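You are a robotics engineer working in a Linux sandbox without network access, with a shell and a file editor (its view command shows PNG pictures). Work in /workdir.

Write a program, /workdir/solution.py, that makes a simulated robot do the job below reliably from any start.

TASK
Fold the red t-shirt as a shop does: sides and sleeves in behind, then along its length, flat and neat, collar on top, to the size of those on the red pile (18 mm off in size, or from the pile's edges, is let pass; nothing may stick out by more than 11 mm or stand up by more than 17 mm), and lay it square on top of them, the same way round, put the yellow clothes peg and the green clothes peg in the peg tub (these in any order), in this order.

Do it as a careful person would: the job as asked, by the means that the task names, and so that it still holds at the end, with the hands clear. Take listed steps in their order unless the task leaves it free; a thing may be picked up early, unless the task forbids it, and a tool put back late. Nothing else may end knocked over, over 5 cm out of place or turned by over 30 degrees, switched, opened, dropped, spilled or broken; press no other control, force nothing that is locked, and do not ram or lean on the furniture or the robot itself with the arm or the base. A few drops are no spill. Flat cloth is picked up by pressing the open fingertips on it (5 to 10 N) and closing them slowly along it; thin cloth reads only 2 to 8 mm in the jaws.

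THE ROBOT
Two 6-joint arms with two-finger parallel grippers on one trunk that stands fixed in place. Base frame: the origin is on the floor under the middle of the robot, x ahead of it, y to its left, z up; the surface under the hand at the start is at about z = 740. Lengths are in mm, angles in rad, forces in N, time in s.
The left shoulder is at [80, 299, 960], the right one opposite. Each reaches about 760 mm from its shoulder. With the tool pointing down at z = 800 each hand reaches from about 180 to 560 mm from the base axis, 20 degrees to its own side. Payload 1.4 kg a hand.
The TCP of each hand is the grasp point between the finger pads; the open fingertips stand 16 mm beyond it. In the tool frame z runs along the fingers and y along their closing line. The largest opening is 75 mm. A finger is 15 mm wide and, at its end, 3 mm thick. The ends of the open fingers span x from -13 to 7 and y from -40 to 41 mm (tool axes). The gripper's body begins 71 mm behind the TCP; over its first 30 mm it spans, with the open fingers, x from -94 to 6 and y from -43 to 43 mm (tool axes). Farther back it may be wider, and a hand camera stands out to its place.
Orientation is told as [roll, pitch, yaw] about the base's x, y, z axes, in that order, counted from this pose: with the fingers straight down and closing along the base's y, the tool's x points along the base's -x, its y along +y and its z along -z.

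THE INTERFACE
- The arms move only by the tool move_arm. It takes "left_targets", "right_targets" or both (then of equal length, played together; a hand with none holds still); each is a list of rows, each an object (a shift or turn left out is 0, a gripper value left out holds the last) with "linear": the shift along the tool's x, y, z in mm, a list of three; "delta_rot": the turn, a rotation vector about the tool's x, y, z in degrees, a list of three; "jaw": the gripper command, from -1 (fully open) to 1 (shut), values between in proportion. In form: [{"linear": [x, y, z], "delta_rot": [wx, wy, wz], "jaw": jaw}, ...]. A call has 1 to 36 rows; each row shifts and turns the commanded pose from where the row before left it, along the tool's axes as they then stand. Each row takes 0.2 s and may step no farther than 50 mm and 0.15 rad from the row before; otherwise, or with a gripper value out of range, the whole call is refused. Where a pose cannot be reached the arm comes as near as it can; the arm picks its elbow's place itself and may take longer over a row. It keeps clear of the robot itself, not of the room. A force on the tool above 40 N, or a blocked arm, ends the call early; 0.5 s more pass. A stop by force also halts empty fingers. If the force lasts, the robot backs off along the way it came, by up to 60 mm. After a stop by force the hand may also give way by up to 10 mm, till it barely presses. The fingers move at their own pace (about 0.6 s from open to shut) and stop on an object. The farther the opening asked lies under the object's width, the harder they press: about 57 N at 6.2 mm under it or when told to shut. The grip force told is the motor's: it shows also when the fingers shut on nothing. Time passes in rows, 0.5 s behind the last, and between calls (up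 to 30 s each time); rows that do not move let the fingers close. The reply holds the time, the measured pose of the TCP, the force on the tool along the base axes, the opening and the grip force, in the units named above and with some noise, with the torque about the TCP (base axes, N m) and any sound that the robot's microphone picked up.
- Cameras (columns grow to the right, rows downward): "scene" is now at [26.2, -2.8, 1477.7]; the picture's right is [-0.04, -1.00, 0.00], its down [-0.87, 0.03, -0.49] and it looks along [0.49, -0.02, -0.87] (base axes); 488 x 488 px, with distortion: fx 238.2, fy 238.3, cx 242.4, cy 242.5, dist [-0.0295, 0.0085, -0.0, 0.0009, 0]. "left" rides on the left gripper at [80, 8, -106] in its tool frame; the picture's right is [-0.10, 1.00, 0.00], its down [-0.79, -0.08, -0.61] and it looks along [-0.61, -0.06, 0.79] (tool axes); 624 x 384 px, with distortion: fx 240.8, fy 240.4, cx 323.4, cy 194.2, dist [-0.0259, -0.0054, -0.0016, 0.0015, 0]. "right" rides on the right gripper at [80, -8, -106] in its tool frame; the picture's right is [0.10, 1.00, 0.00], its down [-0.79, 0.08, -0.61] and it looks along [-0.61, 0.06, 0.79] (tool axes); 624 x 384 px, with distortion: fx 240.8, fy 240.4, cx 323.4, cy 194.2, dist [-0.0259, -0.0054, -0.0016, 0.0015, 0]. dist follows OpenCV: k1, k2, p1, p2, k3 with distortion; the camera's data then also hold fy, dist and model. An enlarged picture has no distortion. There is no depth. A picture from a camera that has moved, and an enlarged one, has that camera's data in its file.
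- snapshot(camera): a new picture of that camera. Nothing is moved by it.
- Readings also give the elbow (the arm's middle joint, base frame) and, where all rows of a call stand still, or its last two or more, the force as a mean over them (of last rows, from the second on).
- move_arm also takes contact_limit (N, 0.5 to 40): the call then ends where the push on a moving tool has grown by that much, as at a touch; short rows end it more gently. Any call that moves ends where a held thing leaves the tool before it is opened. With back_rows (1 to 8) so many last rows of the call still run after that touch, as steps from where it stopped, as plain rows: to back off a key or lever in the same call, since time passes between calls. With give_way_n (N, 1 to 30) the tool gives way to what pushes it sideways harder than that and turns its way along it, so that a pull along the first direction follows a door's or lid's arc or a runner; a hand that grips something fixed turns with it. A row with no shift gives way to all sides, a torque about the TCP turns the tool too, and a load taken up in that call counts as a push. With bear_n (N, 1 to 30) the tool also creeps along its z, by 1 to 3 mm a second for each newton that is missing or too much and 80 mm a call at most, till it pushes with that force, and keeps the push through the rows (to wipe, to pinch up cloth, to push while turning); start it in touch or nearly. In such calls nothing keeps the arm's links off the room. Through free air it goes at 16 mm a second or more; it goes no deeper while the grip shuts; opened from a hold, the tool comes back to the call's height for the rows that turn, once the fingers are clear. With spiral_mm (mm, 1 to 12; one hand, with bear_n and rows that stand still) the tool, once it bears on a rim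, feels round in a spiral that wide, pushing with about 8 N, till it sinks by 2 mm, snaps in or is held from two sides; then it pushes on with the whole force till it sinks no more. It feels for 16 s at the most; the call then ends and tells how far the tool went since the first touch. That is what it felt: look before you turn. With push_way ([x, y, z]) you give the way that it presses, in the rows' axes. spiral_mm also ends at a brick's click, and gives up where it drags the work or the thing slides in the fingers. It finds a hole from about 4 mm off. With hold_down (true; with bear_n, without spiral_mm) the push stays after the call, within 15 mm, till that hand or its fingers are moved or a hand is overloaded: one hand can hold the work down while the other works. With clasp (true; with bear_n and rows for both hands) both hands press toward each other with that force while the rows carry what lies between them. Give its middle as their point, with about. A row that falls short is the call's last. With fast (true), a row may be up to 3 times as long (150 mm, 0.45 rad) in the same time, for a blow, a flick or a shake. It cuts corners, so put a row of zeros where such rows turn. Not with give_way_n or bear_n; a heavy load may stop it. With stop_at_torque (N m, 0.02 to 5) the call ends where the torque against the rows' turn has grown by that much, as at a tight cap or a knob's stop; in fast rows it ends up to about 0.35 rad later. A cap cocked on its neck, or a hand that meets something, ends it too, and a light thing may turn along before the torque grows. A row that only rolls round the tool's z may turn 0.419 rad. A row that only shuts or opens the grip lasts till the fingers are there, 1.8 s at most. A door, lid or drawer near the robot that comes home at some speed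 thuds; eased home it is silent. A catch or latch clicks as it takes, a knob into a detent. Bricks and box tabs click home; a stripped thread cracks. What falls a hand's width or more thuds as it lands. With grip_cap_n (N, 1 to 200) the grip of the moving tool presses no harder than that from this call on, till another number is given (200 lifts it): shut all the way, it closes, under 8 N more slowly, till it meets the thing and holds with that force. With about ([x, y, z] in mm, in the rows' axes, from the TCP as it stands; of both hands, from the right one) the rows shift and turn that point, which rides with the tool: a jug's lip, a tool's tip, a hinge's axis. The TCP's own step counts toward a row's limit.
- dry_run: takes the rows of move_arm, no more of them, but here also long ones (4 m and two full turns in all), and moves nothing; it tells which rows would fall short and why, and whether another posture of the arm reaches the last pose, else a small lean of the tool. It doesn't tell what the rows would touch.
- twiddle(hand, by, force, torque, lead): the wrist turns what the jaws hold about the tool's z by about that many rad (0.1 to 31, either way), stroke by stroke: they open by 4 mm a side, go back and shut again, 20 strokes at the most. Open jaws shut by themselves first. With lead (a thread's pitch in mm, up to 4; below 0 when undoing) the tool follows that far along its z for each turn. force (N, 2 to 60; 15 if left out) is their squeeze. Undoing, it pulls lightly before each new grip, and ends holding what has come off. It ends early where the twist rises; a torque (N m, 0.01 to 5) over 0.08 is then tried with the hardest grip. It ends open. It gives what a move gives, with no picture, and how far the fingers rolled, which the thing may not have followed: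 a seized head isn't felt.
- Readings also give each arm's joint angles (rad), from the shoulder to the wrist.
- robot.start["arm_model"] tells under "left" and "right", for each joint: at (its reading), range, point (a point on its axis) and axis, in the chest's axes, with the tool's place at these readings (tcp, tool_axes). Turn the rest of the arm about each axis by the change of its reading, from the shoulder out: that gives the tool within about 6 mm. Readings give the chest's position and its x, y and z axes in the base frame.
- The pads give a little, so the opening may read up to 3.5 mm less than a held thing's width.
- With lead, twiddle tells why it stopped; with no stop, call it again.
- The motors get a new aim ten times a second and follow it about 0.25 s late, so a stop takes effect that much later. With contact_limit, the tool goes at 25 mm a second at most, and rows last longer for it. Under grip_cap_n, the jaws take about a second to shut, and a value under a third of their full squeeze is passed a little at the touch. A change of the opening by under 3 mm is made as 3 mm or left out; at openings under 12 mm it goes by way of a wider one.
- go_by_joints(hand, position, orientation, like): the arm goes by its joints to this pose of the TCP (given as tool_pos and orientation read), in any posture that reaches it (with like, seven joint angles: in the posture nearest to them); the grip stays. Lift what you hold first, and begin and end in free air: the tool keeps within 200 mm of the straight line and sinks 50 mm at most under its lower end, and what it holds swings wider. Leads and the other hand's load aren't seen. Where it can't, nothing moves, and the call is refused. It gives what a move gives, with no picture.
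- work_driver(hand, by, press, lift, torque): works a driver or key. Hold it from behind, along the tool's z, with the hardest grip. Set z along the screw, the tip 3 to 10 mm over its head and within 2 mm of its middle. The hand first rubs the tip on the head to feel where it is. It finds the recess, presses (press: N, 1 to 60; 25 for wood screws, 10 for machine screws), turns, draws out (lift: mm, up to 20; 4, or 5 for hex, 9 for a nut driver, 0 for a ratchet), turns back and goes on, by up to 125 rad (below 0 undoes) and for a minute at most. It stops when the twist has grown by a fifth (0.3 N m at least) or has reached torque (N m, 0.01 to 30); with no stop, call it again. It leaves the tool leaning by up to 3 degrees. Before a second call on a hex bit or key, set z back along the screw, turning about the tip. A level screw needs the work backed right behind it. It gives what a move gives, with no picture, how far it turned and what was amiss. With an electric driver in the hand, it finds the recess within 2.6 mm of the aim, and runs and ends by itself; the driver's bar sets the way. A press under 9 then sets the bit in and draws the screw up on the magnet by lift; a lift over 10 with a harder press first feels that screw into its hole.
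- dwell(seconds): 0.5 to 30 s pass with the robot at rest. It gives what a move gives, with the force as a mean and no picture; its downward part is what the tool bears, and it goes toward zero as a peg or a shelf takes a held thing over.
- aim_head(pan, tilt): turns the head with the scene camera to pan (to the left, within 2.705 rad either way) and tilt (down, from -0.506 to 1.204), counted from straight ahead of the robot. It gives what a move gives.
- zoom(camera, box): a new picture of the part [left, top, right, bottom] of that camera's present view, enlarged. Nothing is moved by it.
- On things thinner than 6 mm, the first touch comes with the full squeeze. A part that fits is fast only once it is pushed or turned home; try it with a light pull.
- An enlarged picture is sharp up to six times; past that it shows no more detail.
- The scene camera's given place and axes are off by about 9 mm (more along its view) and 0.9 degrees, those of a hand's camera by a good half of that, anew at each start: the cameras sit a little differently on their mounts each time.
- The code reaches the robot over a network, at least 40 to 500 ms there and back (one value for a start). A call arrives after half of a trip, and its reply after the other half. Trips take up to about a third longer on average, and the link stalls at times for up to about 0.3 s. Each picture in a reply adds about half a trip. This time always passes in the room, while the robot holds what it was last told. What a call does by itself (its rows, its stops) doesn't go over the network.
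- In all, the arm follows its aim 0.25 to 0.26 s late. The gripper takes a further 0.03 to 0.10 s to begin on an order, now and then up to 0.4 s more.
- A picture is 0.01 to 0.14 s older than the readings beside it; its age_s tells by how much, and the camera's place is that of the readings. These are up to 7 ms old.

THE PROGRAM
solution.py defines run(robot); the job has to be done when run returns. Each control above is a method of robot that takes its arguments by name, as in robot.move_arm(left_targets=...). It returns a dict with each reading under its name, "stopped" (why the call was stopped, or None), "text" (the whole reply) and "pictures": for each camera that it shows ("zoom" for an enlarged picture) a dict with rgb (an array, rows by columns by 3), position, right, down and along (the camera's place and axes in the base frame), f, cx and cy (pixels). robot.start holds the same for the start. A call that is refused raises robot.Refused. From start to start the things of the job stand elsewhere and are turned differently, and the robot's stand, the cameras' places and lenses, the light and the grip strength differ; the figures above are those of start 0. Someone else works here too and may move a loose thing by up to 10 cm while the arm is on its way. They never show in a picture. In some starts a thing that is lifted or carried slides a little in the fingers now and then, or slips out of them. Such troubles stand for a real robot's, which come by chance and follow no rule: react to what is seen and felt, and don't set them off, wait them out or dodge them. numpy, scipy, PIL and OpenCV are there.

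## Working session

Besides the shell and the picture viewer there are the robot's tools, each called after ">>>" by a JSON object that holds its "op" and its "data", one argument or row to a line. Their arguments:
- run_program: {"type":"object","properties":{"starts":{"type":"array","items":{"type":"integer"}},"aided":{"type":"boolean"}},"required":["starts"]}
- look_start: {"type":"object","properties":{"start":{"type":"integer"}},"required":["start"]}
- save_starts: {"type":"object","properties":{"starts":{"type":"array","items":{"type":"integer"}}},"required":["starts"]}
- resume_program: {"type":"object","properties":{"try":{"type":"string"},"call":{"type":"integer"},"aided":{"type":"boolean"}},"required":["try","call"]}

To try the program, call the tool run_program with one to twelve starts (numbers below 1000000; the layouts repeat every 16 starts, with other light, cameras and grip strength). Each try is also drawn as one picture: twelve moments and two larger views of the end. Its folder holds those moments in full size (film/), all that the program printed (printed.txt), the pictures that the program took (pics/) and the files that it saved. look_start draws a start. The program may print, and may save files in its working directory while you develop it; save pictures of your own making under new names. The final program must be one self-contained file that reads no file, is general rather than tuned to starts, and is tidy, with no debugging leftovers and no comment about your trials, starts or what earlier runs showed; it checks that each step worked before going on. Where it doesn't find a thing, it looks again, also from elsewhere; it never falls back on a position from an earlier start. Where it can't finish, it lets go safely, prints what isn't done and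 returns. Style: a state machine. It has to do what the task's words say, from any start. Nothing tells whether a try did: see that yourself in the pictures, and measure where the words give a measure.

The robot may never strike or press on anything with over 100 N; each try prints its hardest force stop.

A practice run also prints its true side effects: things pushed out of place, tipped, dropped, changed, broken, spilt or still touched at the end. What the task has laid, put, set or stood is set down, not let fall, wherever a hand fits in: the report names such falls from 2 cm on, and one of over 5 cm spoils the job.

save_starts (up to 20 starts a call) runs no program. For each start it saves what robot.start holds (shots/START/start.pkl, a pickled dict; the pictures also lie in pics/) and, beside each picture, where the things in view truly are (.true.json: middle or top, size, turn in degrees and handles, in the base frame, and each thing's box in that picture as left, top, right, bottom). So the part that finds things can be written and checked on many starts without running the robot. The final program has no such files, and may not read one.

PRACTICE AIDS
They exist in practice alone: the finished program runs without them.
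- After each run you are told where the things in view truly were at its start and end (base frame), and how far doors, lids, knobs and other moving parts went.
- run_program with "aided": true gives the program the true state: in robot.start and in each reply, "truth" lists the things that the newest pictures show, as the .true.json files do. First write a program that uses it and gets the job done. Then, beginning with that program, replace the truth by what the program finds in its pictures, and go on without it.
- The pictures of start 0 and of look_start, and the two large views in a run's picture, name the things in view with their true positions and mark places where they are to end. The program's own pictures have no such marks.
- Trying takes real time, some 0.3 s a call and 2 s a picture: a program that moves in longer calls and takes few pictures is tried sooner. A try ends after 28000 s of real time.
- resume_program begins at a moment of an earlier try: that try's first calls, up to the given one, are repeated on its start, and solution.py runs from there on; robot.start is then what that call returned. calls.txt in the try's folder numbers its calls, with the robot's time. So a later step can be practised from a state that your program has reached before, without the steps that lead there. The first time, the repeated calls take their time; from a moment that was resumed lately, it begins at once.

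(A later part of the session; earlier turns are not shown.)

```bash
cd /workdir && cat dev/e13.py
```

```text
PARK = {"left": (np.array([290., 230, 930]), attitude(-0.2)), "right": (np.array([230., -540, 930]), attitude(-0.9))}
WIDTH, LENGTH, PILE_TOP = 215., 244., 781.
def err(body, *sides):
    for side in sides:
        a = body.arms[side]; p, R = a.pose(); g, G = a.goal()
        log(f"{side} at {p} err {p-g} w {a.width} tool z {R[:,2]*100}")
def calibrate(body, eyes):
    body.travel(PARK)
    view = eyes.aim(-0.3, 1.0)
    shirt = find_flat_shirt(view)
    close = eyes.close_up(shirt.world(SHIRT))
    shots = []
    yc = shirt.origin[1]
    for side, a, b in (("right", (320, max(yc - 250, -480)), (600, 0)), ("left", (310, -190), (540, min(yc + 330, 170)))):
        arm = body.arms[side]
        for k, pose in enumerate(survey_poses(arm, shirt, a, b, 12)):
            try: body.travel({side: pose})
            except Trouble: continue
            shots.append((side, arm.joints, eyes.hand_picture(side)))
        body.travel({side: PARK[side]})
        eyes.fit_mount(side, [p for s, q, p in shots if s == side])
    shirt, mis = eyes.fit_arms(shots, shirt)
    eyes.fit_scene(close, shirt)
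    log('misfit', mis); log('shirt', shirt.origin, np.degrees(shirt.angle))
    eyes.scene()
    return shirt

def spun(tool, angle, axis=UP):
    return turn(angle * np.asarray(axis, float)) @ tool

def tipped(tool, way):
    """The tool with its fingers tipped toward a level direction, by that vector's length in rad."""
    return turn([way[1], -way[0], 0]) @ tool

def room(frame, size, points):
    """How far the nearest of some points lies outside a rectangle centred on a frame."""
    gaps = np.abs(frame.local(points)) - np.divide(size, 2)
    return float((np.linalg.norm(np.maximum(gaps, 0), axis=1) + np.minimum(gaps.max(axis=1), 0)).min())

def rim(frame, size):
    return Outline([frame.world(rectangle(*size))]).points[::6]

TUB, PEG = (135., 100.), (80., 23.)
class Job:
    def __init__(self, robot):
        self.lay = layout_of(robot); self.robot = robot = Spy(robot)
        self.body = Body(robot); self.eyes = Eyes(self.body); self.left, self.right = self.body.arms['left'], self.body.arms['right']
    def shot(self, name, hands=(), box=((190, 90), (700, 90), (190, -400), (700, -400))):
        v = self.eyes.close_up(np.array(box), 20); save_pic(name, v.rgb); pickle.dump(vars(v), open(name + '.pkl', 'wb'))
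        for s in hands: self.hand(name, s)
        t = self.robot.seen['red t-shirt']; log(name, 'truth', {k: t[k] for k in t if k not in ('name', 'box')})
        return v
    def hand(self, name, s):
        h = self.eyes.hand_view(s); save_pic(name + s, h.rgb); pickle.dump(vars(h), open(name + s + '.pkl', 'wb')); return h
    def mark(self, name):
        state = dict(arms={s: {k: v for k, v in vars(a).items()} for s, a in self.body.arms.items()}, eyes=(self.eyes.shift, self.eyes.spin), n=self.robot.n,
                     job={k: (('Frame', v.origin, v.angle) if isinstance(v, Frame) else v) for k, v in vars(self).items() if k not in ('robot', 'body', 'eyes', 'left', 'right', 'pegs')})
        pickle.dump(state, open('state_' + name + '.pkl', 'wb')); log('=====', name, self.robot.n)
    def gauge(self, p): return self.shirt.world(self.true0.local(np.array(p)))
    def true_frame(self, t, turn=0): return Frame(self.gauge(t['centre']), wrap(np.radians(t['yaw'] + turn) + self.shirt.angle - self.true0.angle))
    def true_pile(self):
        P = {round(t['centre'][2] / 20): t for t in self.robot.piles}
        log('piles', [(t['centre'], t['yaw']) for t in P.values()])
        return self.true_frame(P[max(P)], 90)
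    def setup(self):
        self.shirt = calibrate(self.body, self.eyes)
        T = self.robot.seen
        t = T['red t-shirt']; hem = np.array(t['own_corners'])[:2, :2].mean(0); self.true0 = Frame(hem, bearing(np.array(t['neck'][:2]) - hem))
        self.home = self.pile = self.true_pile()
        self.tub = self.true_frame(T['peg tub'])
        self.pegs = {n: self.true_frame(T[n + ' clothes peg']) for n in ('green', 'yellow')}
        self.plan()

    def plan(self):
        y0 = min(-110, rim(self.tub, TUB)[:, 1].min() - 145)
        x0 = max(205, self.shirt.origin[0] - 45)
        slant = (x0 - 205) / 500
        self.strip = Frame((x0, y0 + 200 * slant), -slant)
        self.near = max(235, min(self.shirt.origin[0], 268))
        self.y0 = y0
        log('strip', self.strip.origin, np.degrees(self.strip.angle))

    def carry_peg(self, peg, spot, z, angle=None):
        body, left = self.body, self.left
        yaw = left.outward(peg.origin) + wrap(2 * (peg.angle - left.outward(peg.origin))) / 2
        pose = pinch_pose(left, peg.origin, yaw, z=TABLE + 3, skew=0.1)
        body.travel({"left": (pose[0] + 70 * UP, pose[1])}, {"left": 45})
        self.hand('peg', 'left')
        body.glide({"left": pose}, step=15)
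        body.grip({"left": [0]}, grip_cap_n=20); body.wait(0.5)
        log('peg width', left.width)
        body.glide({"left": (pose[0] + 35 * UP, pose[1])})
        end = pinch_pose(left, spot, left.outward(spot) + (0 if angle is None else wrap(2 * (angle - left.outward(spot))) / 2), z=z + 3, skew=0.1)
        body.glide({"left": (at(spot, TABLE + 40), end[1])})
        body.glide({"left": end}, step=15)
        body.grip({"left": [34]}, grip_cap_n=200)
        body.glide({"left": (at(spot, TABLE + 90), end[1])})

    def clear_pegs(self):
        zone = Frame(self.strip.world([245, 0]), self.strip.angle)
        def free(peg): return room(zone, (510, WIDTH), rim(peg, PEG))
        for name, peg in self.pegs.items():
            log(name, 'free', free(peg))
            if free(peg) > 14: continue
            others = np.vstack([rim(self.tub, TUB)] + [rim(p, PEG) for n, p in self.pegs.items() if n != name])
            options = []
            for x, y in product(np.arange(self.near + 45, 420, 10.), self.tub.origin[1] + np.arange(-100, 135, 10.)):
                spot = Frame((x, y), 0)
                options.append((min(free(spot) - 10, room(spot, (90, 50), others), 25) - 0.02 * np.linalg.norm(spot.origin - peg.origin), spot))
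            score, spot = max(options, key=lambda o: o[0]); log('park', spot.origin, score)
            self.carry_peg(peg, spot.origin, TABLE, 0)
            self.pegs[name] = spot

    def take_up(self):
        body, shirt, left, right = self.body, self.shirt, self.left, self.right
        self.top_u = top_u = 450; fold_v = WIDTH / 2
        us = np.arange(13, 46, 4.0)
        for index, pose in islice(pinch_poses(left, [shirt.world([u, fold_v]) for u in us], shirt.angle, skew=0.5), 12):
            try: pinch(body, {"left": pose}, 38); break
            except Barred as e: log('barred', e)
        self.hem_u = hem_u = us[index]
        self.span = span = top_u - hem_u
        log('hem width', left.width)
        shoulder, angle = shirt.world([top_u, fold_v]), shirt.angle
        x, height = max(215, pose[0][0]), 30.
        aside = attitude(shirt.angle, -0.3, -0.7)
        body.glide({"left": (at([pose[0][0] + 3, pose[0][1]], CLOTH + height), aside)})
        for attempt in range(4):
            pull = 0
            while np.linalg.norm(shoulder - pull * heading(angle) - right.base) > 632: pull += 1
            log('pull', pull)
            if pull == 0: break
            pull += 12
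            back = min(pull, x - 215); x -= back
            gain = lambda h: np.sqrt(h * h + 340 * h) - 170 * np.arcsinh(np.sqrt(h * h + 340 * h) / 170)
            hs = np.arange(0, 330.); height = float(np.interp(gain(height) + pull - back, gain(hs), hs))
            body.glide({"left": (at([x, pose[0][1]], CLOTH + height), aside)})
            shoulder = shoulder - pull * heading(angle)
            body.travel({"right": (at(shoulder - 100 * heading(right.outward(shoulder) - 0.1), CLOTH + 130), attitude(right.outward(shoulder) - 0.2, 0.2))})
            view = self.eyes.hand_view('right')
            frame, share = fit_pattern(view, Outline([SHIRT], lambda u, v: (u > 300) & (v > 50)), Frame(shoulder - Frame((0, 0), angle).world([top_u, fold_v]), angle), 70, 0.4)
            log('upper', x, height, shoulder, frame.world([top_u, fold_v]), np.degrees(frame.angle), share)
            shoulder, angle = frame.world([top_u, fold_v]), frame.angle
        for attempt in range(3):
            try: pinch(body, {"right": pinch_pose(right, shoulder, 0.7 * right.outward(shoulder) + 0.3 * angle)}, 38); break
            except Barred as e:
                log('barred', e)
                body.glide({"left": (left.goal()[0] + [0, 12, 0], attitude(shirt.angle, -0.3, -0.9 - 0.15 * attempt))})
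        log('shoulder width', right.width)

    def fold_sides(self):
        body, span, opt, strip = self.body, self.span, self.opt, self.strip
        starts = {s: body.arms[s].goal() for s in SIDES}
        line = starts["right"][0] - starts["left"][0]
        middle = starts["left"][0] + line / 2
        taut, mid_u = span + 12, self.hem_u + span / 2
        def apart(centre, direction, length):
            return {s: centre + k * length / 2 * unit(direction) for s, k in (("left", -1), ("right", 1))}
        turn_v, height, run = -WIDTH / 2 - 12, 223., 230.
        top, along = at(strip.world([mid_u, turn_v + run]), 1135), at(heading(strip.angle), 0)
        high = {"left": attitude(strip.angle, 0, -0.7), "right": attitude(strip.angle + 0.3, 0.5)}
        low = {"left": attitude(strip.angle, -0.1, -0.95), "right": attitude(strip.angle + 0.15, 0.5)}
        end = {"left": attitude(strip.angle, -0.4, -0.3), "right": attitude(strip.angle + 0.3, 0.55, -0.2)}
        paths = {s: [] for s in SIDES}
        for t in fractions(15):
            early = min(1, 2 * t)
            direction = at(heading(bearing(line) + t * wrap(strip.angle - bearing(line))), (1 - early) * line[2] / span + early * 0.1)
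            points = apart(middle + (top - middle) * [t, t, min(1, 1.3 * t)], direction, np.linalg.norm(line) + t * (taut - np.linalg.norm(line)))
            for s in SIDES:
                paths[s].append((points[s], blend(starts[s], (top, high[s]), t)[1]))
        body.follow(paths)
        err(body, *SIDES); self.shot('s0')
        paths = {s: [] for s in SIDES}
        for t in fractions(13):
            out = run * (1 - t)
            z = np.interp(out, [0, 115, 195, run], [height, 335, 382, 395])
            points = apart(at(strip.world([mid_u, turn_v + out]), TABLE + z), along + 0.1 * np.clip((z - 290) / 105, 0, 1) * UP, taut)
            for s in SIDES:
                paths[s].append((points[s], blend((top, high[s]), (top, low[s]), t)[1]))
        body.follow(paths)
        err(body, *SIDES)
        paths = {s: [] for s in SIDES}
        for t in fractions(13):
            centre = at(strip.world([mid_u, turn_v + t * (WIDTH + 5)]), TABLE + 13 + (1 - t) * (height - 13) + 10 * np.sin(np.pi * t))
            points = apart(centre, along, np.interp(t, [0.8, 1], [taut, span + 5]))
            for s in SIDES:
                paths[s].append((points[s], blend((top, low[s]), (top, end[s]), t)[1]))
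        body.follow(paths)
        err(body, *SIDES)
        let_go(body, SIDES)

    def look(self, name, z, **k):
        self.body.travel(PARK)
        box = np.array([at(p, h) for p in self.pile.world(rectangle(LENGTH + 24, WIDTH + 24)) for h in (740, 781)])
        return cloth_outline(self.shot(name, **k), z, box)

    def measure_strip(self):
        world = self.look('r0', TABLE + 5); outline = self.strip.local(world)
        (near, near_slope), (far, far_slope) = border(outline, 30, 440, -1), border(outline, 30, 440, 1)
        frame = Frame(self.strip.world([0, (near + far) / 2]), self.strip.angle + np.arctan((near_slope + far_slope) / 2))
        o = frame.local(world)
        hem, hem_slope = border(o[:, ::-1], -90, 90, -1); neck = o[:, 0].max()
        self.strip = Frame(frame.world([hem, 0]), frame.angle); self.length = neck - hem
        self.outline = o = self.strip.local(world)
        self.edges = [np.dot(border(o, 190, 300, sign), [1, 245]) for sign in (1, -1)]
        log('widths', np.array([far - near + (far_slope - near_slope) * u for u in (30, 440)]), 'edges', np.array([near, far]), np.array(self.edges), 'length', self.length, 'hem', self.strip.origin, 'hem slope', np.degrees(hem_slope), 'angle', np.degrees(frame.angle))

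    def go(self, steps):
        self.body.follow({s: [step[s] for step in steps] for s in SIDES})

    def tuck(self):
        self.measure_strip()
        body, strip = self.body, self.strip
        opening, inset, force = self.opt['mid']
        hem_x = self.near + 240
        u = (hem_x + 470 - 600) / 2
        self.edges = [np.dot(border(self.outline, u - 50, u + 50, sign), [1, u]) for sign in SIGNS]
        spots = {s: strip.world([u, edge - k * inset]) for s, k, edge in zip(SIDES, SIGNS, self.edges)}
        poses = pinch_pair(body, spots, {"left": strip.angle - 1.57, "right": strip.angle + 1.57}, 0, CLOTH + 2)
        body.travel({s: (p + [0, 25 * k, 70], R) for (s, (p, R)), k in zip(poses.items(), SIGNS)})
        pinch(body, poses, opening, force=force)
        log('tuck widths', [body.arms[s].width for s in SIDES])
        for attempt in range(2):
            thin = [s for s in SIDES if body.arms[s].width < 5.5]
            if not thin: break
            body.grip({s: [opening] for s in thin})
            opening = min(opening + 10, 75)
            pinch(body, {s: (poses[s][0] + [0, (-6, 6)[attempt] * SIGNS[SIDES.index(s)], 0], poses[s][1]) for s in thin}, opening, force=10)
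            log('tuck widths again', [body.arms[s].width for s in SIDES])
        start = Frame(strip.world([u, 0]), strip.angle)
        grips = {s: start.local(body.arms[s].goal()[0]) for s in SIDES}
        def step(x, z, tip, wide, share):
            tip = min(tip, (x - 245 + 0.3 * z) / 170)
            frame = Frame((x, start.origin[1] + share * (self.y0 - start.origin[1])), (1 - share) * start.angle)
            return {s: (at(frame.world(grips[s] + [0, k * wide]), TABLE + z), tipped(spun(R, -share * start.angle), [tip, 0])) for (s, (p, R)), k in zip(poses.items(), SIGNS)}
        h, top, end, wide = u - 3, hem_x + 35, hem_x - u + 22, 4
        self.go([step(start.origin[0] + (top - start.origin[0]) * t, 20 + (h - 20) * t, 0.3 * t, wide * min(1, 3 * t), t) for t in fractions(8)])
        err(body, *SIDES); self.shot('c2', SIDES)
        self.go([step(x, z, 0.5, wide, 1) for x, z in resample(np.array([[top, h], [top - 40, h - 25], [end + 12, 40], [end, 14]]), 22)])
        err(body, *SIDES)
        let_go(body, SIDES, 30)
        self.packet = Frame((end - 22, self.y0), 0)

    def measure_packet(self, name, length):
        world = self.look(name, TABLE + 9, box=self.packet.world(rectangle(length + 46, 270) + [length / 2, 0])); o = self.packet.local(world)
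        (right, s1), (left, s2) = border(o, 25, length - 50, -1), border(o, 25, length - 50, 1)
        fold, s3 = border(o[:, ::-1], -80, 80, -1)
        self.packet = frame = Frame(self.packet.world([fold, (left + right) / 2]), self.packet.angle + np.arctan((s1 + s2) / 2))
        self.outline = o = frame.local(world)
        self.top = o[:, 0].max()
        self.edges = [np.dot(border(o, self.top - 130, self.top - 40, sign), [1, self.top - 50]) for sign in SIGNS]
        log('packet', name, frame.origin, round(np.degrees(frame.angle), 1), 'width', round(left - right), 'slopes', np.degrees([s1, s2, s3]), 'edges', np.array(self.edges), 'size', np.ptp(o, axis=0))

    def grip_corners(self, name, how, back, z):
        body, frame = self.body, self.packet
        opening, outside, lean, sweep, force, slant = how
        spots, yaws = {}, {}
        for s, k, edge in zip(SIDES, SIGNS, self.edges):
            out = heading(k * slant)
            corner = np.array([self.top - back, edge - k * np.interp(slant, [0, 0.8], [22, 2])])
            near = self.outline[np.abs((self.outline - corner) @ heading(k * slant + np.pi / 2)) < 14]
            corner = corner + ((near @ out).max() - corner @ out) * out
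            spots[s], yaws[s] = frame.world(corner + (outside - opening / 2) * out), frame.angle - k * (np.pi / 2 - slant)
        poses = pinch_pair(body, spots, yaws, lean, z, 0.3 + (slant > 0.5) * sweep / 100, 0.2)
        body.travel({s: (p + [0, 25 * k, 80], R) for (s, (p, R)), k in zip(poses.items(), SIGNS)})
        pinch(body, poses, opening, sweep, force)
        log(name, 'corner widths', [body.arms[s].width for s in SIDES])
        self.shot(name, SIDES)
        self.grips = {s: frame.local(body.arms[s].goal()[0]) for s in SIDES}
        self.tools = {s: spun(body.arms[s].goal()[1], -frame.angle) for s in SIDES}
        self.grip_u = np.mean([g[0] for g in self.grips.values()])
        log('grips', self.grips)

    def held(self, frame, u, z, aloft, wide):
        """Both hands holding the corners at u in a frame."""
        step = {}
        for s, k in zip(SIDES, SIGNS):
            point = at(frame.world(self.grips[s] + [u - self.grip_u, k * wide]), z)
            out = self.body.arms[s].outward(point)
            yaw = np.clip(frame.angle - k * 1.2, out - 1.1, out + 1.1)
            high = tipped(attitude(yaw), np.array([0.15, -k * 0.6]) @ frame.axes)
            low = spun(self.tools[s], frame.angle)
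            low = spun(low, np.clip(facing(low)[0], out - 1.3, out + 1.3) - facing(low)[0])
            step[s] = blend((point, low), (point, high), aloft)
        return step

    def lay_down(self, frame, start, end, z, wide):
        """Lays the held corners forward along an arc."""
        angles = fractions(14) * np.pi / 2
        self.go([self.held(frame, start[0] + (end - start[0]) * np.sin(a) * (1 - 0.03 * np.sin(2 * a)), z + (start[1] - z) * np.cos(a), np.cos(a), wide) for a in angles])
        err(self.body, *SIDES)

    def release(self, opening=46):
        body = self.body
        paths = {}
        for s in SIDES:
            point, tool = body.arms[s].goal()
            out = -at(unit(tool[:2, 1]), 0) * np.sign(tool[2, 1]) * (abs(tool[2, 1]) > 0.05)
            paths[s] = [(point + a * out - b * tool[:, 2] + c * UP, tool) for a, b, c in ((4, 0, 0), (9, 0, 2), (14, 0, 4), (16, 8, 6), (18, 20, 12), (20, 30, 30), (20, 30, 60), (20, 30, 90))]
        body.follow(paths, dict.fromkeys(SIDES, [opening / 3, opening * 2 / 3] + [opening] * 6))

    def roll(self):
        self.measure_packet('d0', 310)
        frame = self.packet
        hem = self.length - self.top - 11
        log('hem expected', frame.world([hem, 0]))
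        self.grip_corners('d1', self.opt['shoulder'], 24, CLOTH + 1)
        u, wide = self.grip_u, self.opt['wide']
        end = hem + self.opt['stagger'] - (self.top - u)
        fold = (hem + self.opt['stagger'] - self.top) / 2
        self.go([self.held(frame, u * (1 - t) + 5 * t, TABLE + 22 + (u - 20) * t ** 0.9, t, wide * min(1, 3 * t)) for t in fractions(14)])
        err(self.body, *SIDES); self.shot('d2', SIDES)
        turn_at = fold - 15, TABLE + end - fold - 5
        self.go([self.held(frame, x, z, 1, wide) for x, z in resample(np.array([[5, TABLE + u + 2], [-25, TABLE + u - 20], turn_at]), 22)])
        self.shot('d3')
        self.lay_down(frame, turn_at, end, TABLE + 20, wide); self.shot('d4', SIDES)
        self.release()
        self.packet = Frame(frame.world([fold, 0]), frame.angle)

    def drag(self, start, end, z, force, opening=70):
        body, right = self.body, self.right
        grip = start.local(start.origin - max(0, np.linalg.norm(start.origin - right.base) - 560) * heading(right.outward(start.origin)))
        spin = wrap(end.angle - start.angle)
        yaw = (right.outward(start.world(grip)) + right.outward(end.world(grip)) - spin) / 2
        way = end.world(grip) - start.world(grip)
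        def pose(t, shift=0):
            point = at(start.world(grip) + t * way + shift, z)
            return point, attitude(yaw + t * spin, np.clip((max(np.linalg.norm(f.world(grip) - right.base) for f in (start, end)) - 480) / 230, 0, 0.6))
        def pressed(p, pull):
            q = right.reach(p, 0.5); return q + right.give(q, at(pull, -force))
        point, tool = pose(0)
        body.travel({"right": (point + 60 * UP, tool)}, {"right": opening})
        body.run({"right": [right.reach((point + h * UP, tool), 0.5) for h in (30, 15, 5)] + [pressed(pose(0), (0, 0))] * 2}, settle=False)
        first = right.pose()[0]; log('pressed', first - point, right.force)
        pull = 0.5 * (force + 4) * unit(way)
        n = int(np.linalg.norm(way) / 18) + 2
        body.run({"right": [pressed(pose(t), pull * min(1, t * n / 2)) for t in fractions(n)]}, settle=False)
        miss = (right.pose()[0] - first)[:2] - way; log('drag miss', miss, right.force)
        here = (at(right.pose()[0], z), right.pose()[1])
        body.run({"right": [pressed(here, (0, 0))] + [right.reach((here[0] + h * UP, here[1]), 0.5) for h in (0, 10, 30, 60)]})

    def shove(self, start, end, sign, pitch, lead, side="right"):
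        body = self.body
        way = Frame(start.origin, (start.angle + end.angle) / 2).local(end.origin)
        u = np.clip(-WIDTH / 2 * way[0] / abs(way[1]), -70, 70)
        def pose(t, gap, z=TABLE + 8):
            frame = Frame(start.origin + t * (end.origin - start.origin), start.angle + t * (end.angle - start.angle))
            return at(frame.world([u, sign * (WIDTH / 2 + lead + gap)]), z), attitude(frame.angle - np.pi / 2, pitch)
        body.travel({side: pose(0, 22, TABLE + 120)}, {side: 72})
        body.follow({side: [pose(0, 22, TABLE + z) for z in (90, 60, 35, 18, 8)] + [pose(0, g) for g in (11, 0)]})
        self.hand('shove%d' % sign, side)
        body.follow({side: [pose(t, 0) for t in fractions(int(np.linalg.norm(way) / 18) + 2)]}); err(body, side)
        body.follow({side: [pose(1, g, TABLE + z) for g, z in ((8, 9), (18, 14), (22, 40), (22, 80), (22, 120))]})

    def see_pile(self, name):
        self.body.travel(PARK); self.shot(name, box=((190, 0), (700, 0), (190, -800), (700, -800))); self.pile = self.true_pile()
        P = {round(t['centre'][2] / 20): t for t in self.robot.piles}; self.lower = self.true_frame(P[min(P)], 90)

    def fetch_pile(self):
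        self.measure_packet('e0', 244)
        edge = self.packet.world(self.outline)[:, 1].min()
        angle = 0.14
        target = Frame((self.near - 25 + LENGTH / 2, edge - 12 - 107.5 * np.cos(angle) - 122 * np.sin(angle)), angle)
        self.drag(self.pile, Frame(target.world([0, -45]), angle), PILE_TOP, 12)
        self.see_pile('e1')
        self.shove(self.lower, target, -1, 0, 6)
        self.see_pile('e2'); log('pile off target', target.local(self.pile.origin), np.degrees(self.pile.angle - angle))

    def stack(self):
        frame, pile = self.packet, self.pile
        self.grip_corners('f1', self.opt['bag'], 8, CLOTH + 1)
        u, wide = self.grip_u, self.opt['wide']
        hang = u + 12
        self.go([self.held(frame, u * (1 - t) + 30 * t, TABLE + 22 + (hang - 22) * t ** 0.9, t, wide * min(1, 3 * t)) for t in fractions(10)])
        goal = Frame(pile.world([-self.top / 2, -np.sum(self.edges) / 2]), pile.angle)
        steps = []
        for t in fractions(12):
            between = Frame(frame.origin + t * t * (3 - 2 * t) * (goal.origin - frame.origin), frame.angle + t * (goal.angle - frame.angle))
            steps.append(self.held(between, 30 - 15 * t, TABLE + hang + min(1, 4 * t) * 55, 1, wide))
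        self.go(steps[:4]); self.shot('f2', SIDES)
        self.go(steps[4:]); err(self.body, *SIDES)
        self.go([self.held(goal, 15, PILE_TOP + hang - d, 1, wide) for d in (0, 12, 24)])
        self.lay_down(goal, (15, PILE_TOP + hang - 24), u, PILE_TOP + 12, wide); self.shot('f3', SIDES, box=pile.world(rectangle(300, 300)))
        self.release()
        self.body.travel({"left": PARK["left"], "right": (np.array([230., -600, 930]), attitude(-1.0))}); self.shot('f4', box=pile.world(rectangle(300, 300))); self.pile = self.true_pile()
        P = {round(t['centre'][2] / 20): t for t in self.robot.piles}; self.lower = self.true_frame(P[min(P)], 90)

    def return_pile(self):
        if self.opt['back'] == 'push':
            t = min(1, 95 / np.linalg.norm(self.home.origin - self.lower.origin))
            mid = Frame(self.lower.origin + t * (self.home.origin - self.lower.origin), self.lower.angle + t * (self.home.angle - self.lower.angle))
            self.shove(self.lower, mid, 1, 0.8, 6, 'left'); self.body.travel({"left": PARK["left"]})
            if t < 1: self.shove(mid, self.home, 1, 0.8, 6)
        else: self.drag(self.pile, self.home, PILE_TOP + 10, 10)
        self.body.travel({"right": (at(self.right.base + min(480, np.linalg.norm(self.home.origin - self.right.base)) * unit(self.home.origin - self.right.base), 950), attitude(self.home.angle - 0.3, -0.2))}); self.hand('g0', 'right')
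        self.body.travel({"right": (np.array([330., -60, 930]), attitude(0.8))})
        self.shot('g1', box=self.home.world(rectangle(300, 300)))
        now = self.true_pile(); log('pile back', self.home.local(now.origin), np.degrees(now.angle - self.home.angle))

def resample(knots, step):
    lengths = np.r_[0, np.cumsum(np.linalg.norm(np.diff(knots, axis=0), axis=1))]
    marks = lengths[-1] * fractions(int(lengths[-1] / step) + 1)
    return np.stack([np.interp(marks, lengths, column) for column in knots.T], axis=1)

M1, M2, M3 = (54, 22, 10), (66, 24, 7), (66, 24, 10)
S1, S2, S3, S4 = (56, 8, 0.22, 14, 7, 0.8), (56, 8, 0.22, 26, 7, 0.7), (60, -10, 0.0, 0, 9, 0.7), (70, 8, 0.12, 18, 9, 0.7)
B1, B2, B3 = (74, 8, 0.25, 18, 7, 0.7), (74, 8, 0.22, 34, 9, 0.25), (74, 6, 0.14, 18, 10, 0.25)
def V(mid, shoulder, bag, stagger, back, wide=5): return dict(locals())
VARIANTS = {0: V(M1, S1, B1, 0, 'push'), 1: V(M2, S2, B2, 0, 'push'), 2: V(M3, S3, B3, 0, 'drag'), 3: V(M1, S4, B2, -15, 'push'), 4: V(M2, S1, B3, -15, 'push'), 5: V(M3, S2, B1, 10, 'push'),
            6: V(M1, S3, B1, -15, 'push'), 7: V(M2, S4, B3, 10, 'drag'), 8: V(M3, S1, B2, 10, 'drag'), 9: V(M1, S2, B3, -15, 'push'), 12: V(M2, S3, B2, 10, 'drag'), 15: V(M3, S4, B1, 0, 'push')}

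def run(robot):
    job = Job(robot)
    job.opt = VARIANTS.get(job.lay, VARIANTS[0]); log(job.opt)
    try:
        for step in (job.setup, job.clear_pegs, job.take_up, job.fold_sides, job.tuck, job.roll, job.fetch_pile, job.stack, job.return_pile):
            job.mark(step.__name__); step()
    except Trouble as e:
        print('trouble in', step.__name__, str(e)[:200]); log('trouble', e); save_pic('trouble', job.eyes.scene().rgb)
    print('t', job.robot.t)
```

```bash
cd /workdir && sed -n 340,410p dev/p1_core.py; cat dev/t_fake.py dev/fake.py dev/mont.py dev/tops.py; ls runs/025_start0; cat shots/0/pics/*scene*.true.json 2>/dev/null | head -80; ls shots/0 pics | head
```

```text
            count = max(count, int(max(length / 38, angle / 0.11, np.abs(ends[side] - arm.aim).max() / 0.12)) + 1)
        tracks = {}
        for side, goal in goals.items():
            arm, tracks[side] = self.arms[side], []
            floor = min(arm.goal()[0][2], goal[0][2])
            for i in range(1, count + 1):
                q = arm.aim + (ends[side] - arm.aim) * i / count
                point, tool = arm.pose(q)
                raised = arm.solve((at(point, floor), tool), 1.0) if point[2] < floor - 3 else None
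                tracks[side].append(q if raised is None else raised)
        return self.run(tracks, {s: [w] * count for s, w in (widths or {}).items()}, **options)

    def grip(self, widths, **options):
        """Sets the openings, row by row, and leaves the arms as they are."""
        return self.take(self.robot.move_arm(
            **{s + "_targets": [{"jaw": jaw(w)} for w in widths[s]] for s in widths}, **options))


def step_row(before, after):
    return {"linear": (before[1].T @ (after[0] - before[0])).tolist(),
            "delta_rot": np.degrees(turn_vector(before[1].T @ after[1])).tolist()}


def jaw(width):
    return float(np.clip(1 - 2 * width / OPEN, -1, 1))


# ---------------------------------------------------------------- cameras

def camera_axes(picture):
    return Rotation.from_matrix(np.array([picture["right"], picture["down"], picture["along"]]).T).as_matrix()


class View:
    """A picture with the true place and axes of its camera."""

    def __init__(self, picture, place, axes):
        self.rgb, self.place, self.axes = picture["rgb"], place, axes
        self.focus = np.array([picture["f"], picture.get("fy", picture["f"])], float)
        self.centre = np.array([picture["cx"], picture["cy"]], float)
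        self.lens = np.array(picture.get("dist", np.zeros(5)), float)

    def project(self, points):
        local = (np.asarray(points, float) - self.place) @ self.axes
        depth = np.maximum(local[..., 2], 1e-3)
        x, y = local[..., 0] / depth, local[..., 1] / depth
        k1, k2, p1, p2, k3 = self.lens
        r = np.minimum(x * x + y * y, 3.0)
        gain = 1 + r * (k1 + r * (k2 + r * k3))
        bent = np.stack([x * gain + 2 * p1 * x * y + p2 * (r + 2 * x * x),
                         y * gain + p1 * (r + 2 * y * y) + 2 * p2 * x * y], -1)
        return bent * self.focus + self.centre

    def sights(self, pixels):
        """Lines of sight in the camera's own axes."""
        flat = ((np.asarray(pixels, float).reshape(-1, 2) - self.centre) / self.focus)[:, None]
        flat = cv2.undistortPointsIter(flat, np.eye(3), self.lens, None, None, (3, 20, 1e-7))[:, 0]
        return np.c_[flat, np.ones(len(flat))]

    def onto(self, pixels, z):
        rays = self.sights(pixels) @ self.axes.T
        return self.place[:2] + rays[:, :2] * ((z - self.place[2]) / np.minimum(rays[:, 2], -1e-3))[:, None]

    def plan(self, frame, us, vs, z):
        """The picture as seen from above on the level z: rows are the u and columns the v of a frame."""
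        grid = frame.world(np.stack(np.meshgrid(us, vs, indexing="ij"), -1))
        pixels = self.project(np.dstack([grid, np.full(grid.shape[:2], z)])).astype(np.float32)
        return cv2.remap(self.rgb, pixels[..., 0], pixels[..., 1], cv2.INTER_LINEAR)


def channels(rgb, blur=0.7):
import sys; sys.path.insert(0,'/workdir/dev')
from fake import *
from layouts import PILE
import clear, clear2
PILE.update({3:(403,-647,1),10:(340,-651,16)})
RAD=np.array([45,45,47,43,22,14,13,15.]); BP=np.array([55.6,17,17,1,1,13.6,184,876,70,62,0,470])
os.makedirs('/tmp/f',exist_ok=True); os.chdir('/tmp/f'); open('log.txt','w')
m=load(); m.FAKE=True; del sys.modules['sol']
class F(Fake):
    def move_arm(s,**k):
        n=max(len(k.get(h+'_targets',[])) for h in s.A); G=[]
        for i in range(n):
            r=Fake.move_arm(s,**{a:v[i:i+1] for a,v in k.items() if a.endswith('targets')}); s.r['time_s']-=0.5
            q={h:np.array(r[h+'_joint angles'])[m.JOINTS] for h in s.A}
            G.append(min([clear.gap(s.A,q['left'],q['right'],RAD,True)]+[(lambda g:(g[0]+8,h+' '+g[1],g[2]))(clear2.bodygap(s.A[h],q[h],BP,True)) for h in s.A])+(i,))
        s.r['time_s']+=0.5
        g=min(G); fr=sys._getframe(1); names=[]
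        while fr:
            if fr.f_code.co_filename.endswith('solution.py') and fr.f_code.co_name not in ('g','send','run','follow'): names.append(f'{fr.f_code.co_name}:{fr.f_lineno}')
            fr=fr.f_back
        if g[0]<LIM: print('   gap',round(g[0]),*g[1:],n,*names)
        return dict(s.r)
LIM=float(os.environ.get('LIM',9))
for s in map(int,sys.argv[1:]):
    st=pickle.load(open(f'/workdir/shots/{s}/start.pkl','rb'))
    T={}
    for f in glob.glob(f'/workdir/shots/{s}/pics/*.true.json'):
        for t in json.load(open(f))['things']: T[t['name']]=t
    p=PILE.get(s,(420,-660,0)); T['folded red t-shirt']=dict(name='folded red t-shirt',centre=[p[0],p[1],771],yaw=p[2]-90)
    st['truth']=list(T.values()); t=T['red t-shirt']; hem=np.array(t['own_corners'])[:2,:2].mean(0)
    m.find_flat_shirt=lambda v: m.Frame(hem,m.bearing(np.array(t['neck'][:2])-hem))
    m.Eyes.fit_arms=lambda self,shots,shirt:(shirt,0); m.Eyes.fit_scene=lambda *a:0; m.Eyes.fit_mount=lambda *a:0
    m.survey_poses=lambda *a:[]
    m.fit_pattern=lambda v,o,g,*a:(g,1)
    def outline(view,z,pile):
        fr=sys._getframe(1); job=fr.f_locals['self']; name=fr.f_locals.get('name','c2')
        P=m.Outline([m.SHIRT]).points; P[:,1]=np.clip(P[:,1],-107,107)
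        if name[0] in 'de':
            c=185 if name[0]=='d' else 255; P[:,0]=np.maximum(P[:,0],c); return job.packet.world(P-[c,0])
        return job.strip.world(P+[0,8])
    m.cloth_outline=outline
    if not hasattr(m.Job,'_drag'):
        m.Job._drag=m.Job.drag; m.Job._shove=m.Job.shove
        def moved(job,end): job.robot.piles.append(dict(centre=[*end.origin,771],yaw=np.degrees(end.angle)-90))
        m.Job.drag=lambda j,a,b,*k:(j._drag(a,b,*k),moved(j,b)); m.Job.shove=lambda j,a,b,*k:(j._shove(a,b,*k),moved(j,b))
    try: print(s); m.run(F(m,st))
    except Exception as e:
        import traceback; print(s,traceback.format_exc()[-300:])
"""kinematic stand-in to catch coding errors before a real run"""
import sys,pickle,numpy as np,importlib.util,os,json,glob
def load(path='/workdir/solution.py'):
    sp=importlib.util.spec_from_file_location('sol',path); m=importlib.util.module_from_spec(sp); sys.modules['sol']=m; sp.loader.exec_module(m); return m
class Fake:
    class Refused(Exception): pass
    def __init__(s,m,st):
        s.m=m; s.start=st; s.A={h:m.Arm(h,st) for h in m.SIDES}; s.cmd={h:s.A[h].command for h in s.A}; s.r={k:v for k,v in st.items() if k not in('arm_model','truth')}; s.r.update(text='',stopped=None,time_s=0.); s.trace=[]
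    def move_arm(s,**k):
        n=0
        for h in s.A:
            rows=k.get(h+'_targets',[]); n=max(n,len(rows)); assert len(rows)<=36
            for row in rows:
                p,R=s.cmd[h]; d=np.array(row.get('linear',[0,0,0.])); w=np.radians(row.get('delta_rot',[0,0,0.]))
                assert np.linalg.norm(d)<=50 and np.linalg.norm(w)<=0.15
                s.cmd[h]=p,R=p+R@d,R@s.m.turn(w)
                q=s.A[h].unchain(p+R@s.m.TIP,R[None])[0]
                s.r[h+'_joint angles']=list(np.r_[q[:2],0,q[2:]])
                if 'jaw' in row: s.r[h+'_width']=max(3,(1-row['jaw'])*37.5)
        s.r['time_s']+=0.2*n+0.5
        return dict(s.r)
    def dry_run(s,**k): return dict(text='every row is in reach',stopped=None)
    def __getattr__(s,name):
        def f(**k):
            r=dict(s.r); P=dict(s.start['pictures']); P['zoom']=P['scene']; r['pictures']=P; return r
        return f
import sys,glob,os
from PIL import Image,ImageDraw
def mont(files,out,cols=4,h=400):
    ims=[Image.open(f).convert('RGB') for f in files]
    ims=[i.resize((int(i.width*h/i.height),h),Image.LANCZOS) for i in ims]
    for i,f in zip(ims,files): ImageDraw.Draw(i).text((3,3),os.path.basename(f)[:-4],fill=(255,255,0))
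    rows=[ims[i:i+cols] for i in range(0,len(ims),cols)]
    W=max(sum(i.width for i in r) for r in rows)
    M=Image.new('RGB',(W,h*len(rows)))
    for k,r in enumerate(rows):
        x=0
        for i in r: M.paste(i,(x,k*h)); x+=i.width
    M.save(out)
if __name__=='__main__':
    mont(sys.argv[3:],'/tmp/a.png',int(sys.argv[1]),int(sys.argv[2]))
"""tops.py COLS x0 x1 y0 y1 scale z files(pkl)... -> /tmp/a.png top views"""
import sys,pickle; sys.path.insert(0,'/workdir/dev')
from p1_core import *
def view(f):
    v=View.__new__(View); vars(v).update(pickle.load(open(f,'rb'))); return v
def top(v,x0,x1,y0,y1,s,z,label=''):
    im=v.plan(Frame((0,0),0),np.arange(x1,x0,-s),np.arange(y1,y0,-s),z).copy()
    for x in range(int(np.ceil(x0/100))*100,int(x1),100):
        r=int((x1-x)/s); im[r:r+1,::6]=(0,0,255); cv2.putText(im,str(x),(2,r),0,0.35,(0,0,255))
    for y in range(int(np.ceil(y0/100))*100,int(y1),100):
        r=int((y1-y)/s); im[::6,r:r+1]=(0,0,255); cv2.putText(im,str(y),(r,10),0,0.35,(0,0,255))
    cv2.putText(im,label,(4,im.shape[0]-6),0,0.5,(0,120,0),2); return im
def grid(ims,cols):
    ims=ims+[np.zeros_like(ims[0])]*(-len(ims)%cols)
    cv2.imwrite('/tmp/a.png',np.vstack([np.hstack(ims[i:i+cols]) for i in range(0,len(ims),cols)])[:,:,::-1])
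if __name__=='__main__':
    import os
    a=[float(v) for v in sys.argv[2:8]]
    grid([top(view(f),*a,f.split('start')[-1][:-4]) for f in sys.argv[8:] if os.path.exists(f)],int(sys.argv[1]))
c2.jpg
c2.pkl
c2left.jpg
c2left.pkl
c2right.jpg
c2right.pkl
calls.txt
d0.jpg
d0.pkl
d1.jpg
d1.pkl
d1left.jpg
d1left.pkl
d1right.jpg
d1right.pkl
d2.jpg
d2.pkl
d2left.jpg
d2left.pkl
d2right.jpg
d2right.pkl
film
film.png
log.txt
pics
printed.txt
r0.jpg
r0.pkl
s0.jpg
s0.pkl
solution.py
state_clear_pegs.pkl
state_fold_sides.pkl
state_roll.pkl
state_setup.pkl
state_take_up.pkl
state_tuck.pkl
trouble.jpg
{"time_s": 0.0, "things": [{"name": "red t-shirt", "centre": [457.0, -104.0, 742.0], "corners": [[584.0, -378.0, 742.0], [584.0, 170.0, 742.0], [197.0, 78.0, 742.0], [197.0, -286.0, 743.0]], "top_z": 748.0, "own_corners": [[197.0, 78.0, 742.0], [197.0, -286.0, 743.0], [584.0, -378.0, 742.0], [584.0, 170.0, 742.0]], "lies_open": 1.0, "neck": [681.0, -104.0, 742.0], "box": [191, 208, 332, 313]}, {"name": "yellow clothes peg", "centre": [304.0, 363.0, 748.0], "size": [80.0, 23.0, 16.0], "yaw": 162.0, "tilt": 0, "foot_top_z": [740.0, 756.0], "box": [121, 270, 139, 295]}, {"name": "tub", "top": [435.0, 290.0, 744.0], "size": [123.0, 88.0], "yaw": -90.0}, {"name": "green clothes peg", "centre": [339.0, 225.0, 748.0], "size": [80.0, 23.0, 16.0], "yaw": -67.0, "tilt": 0, "foot_top_z": [740.0, 756.0], "box": [158, 265, 183, 280]}, {"name": "peg tub", "centre": [435.0, 290.0, 760.0], "size": [135.0, 100.0, 40.0], "yaw": -90.0, "tilt": 0, "foot_top_z": [740.0, 780.0], "box": [132, 230, 176, 260]}]}pics:

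shots/0:
pics
start.pkl
```

View /workdir/start0/pics/000_scene.png

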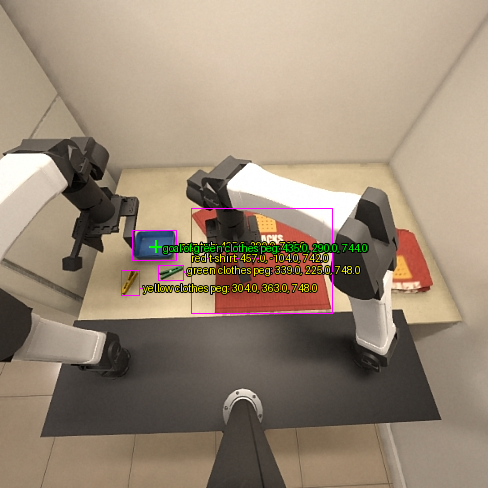

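```bash
cd /workdir && ls runs/025_start{1,8,4}/{r0,c2,d0,e0}.jpg && python3 dev/mont.py 4 400 runs/025_start{1,8,4}/{r0,c2,d0,e0}.jpg
```

```text
runs/025_start1/c2.jpg
runs/025_start1/d0.jpg
runs/025_start1/e0.jpg
runs/025_start1/r0.jpg
runs/025_start4/c2.jpg
runs/025_start4/d0.jpg
runs/025_start4/e0.jpg
runs/025_start4/r0.jpg
runs/025_start8/c2.jpg
runs/025_start8/d0.jpg
runs/025_start8/e0.jpg
runs/025_start8/r0.jpg
```

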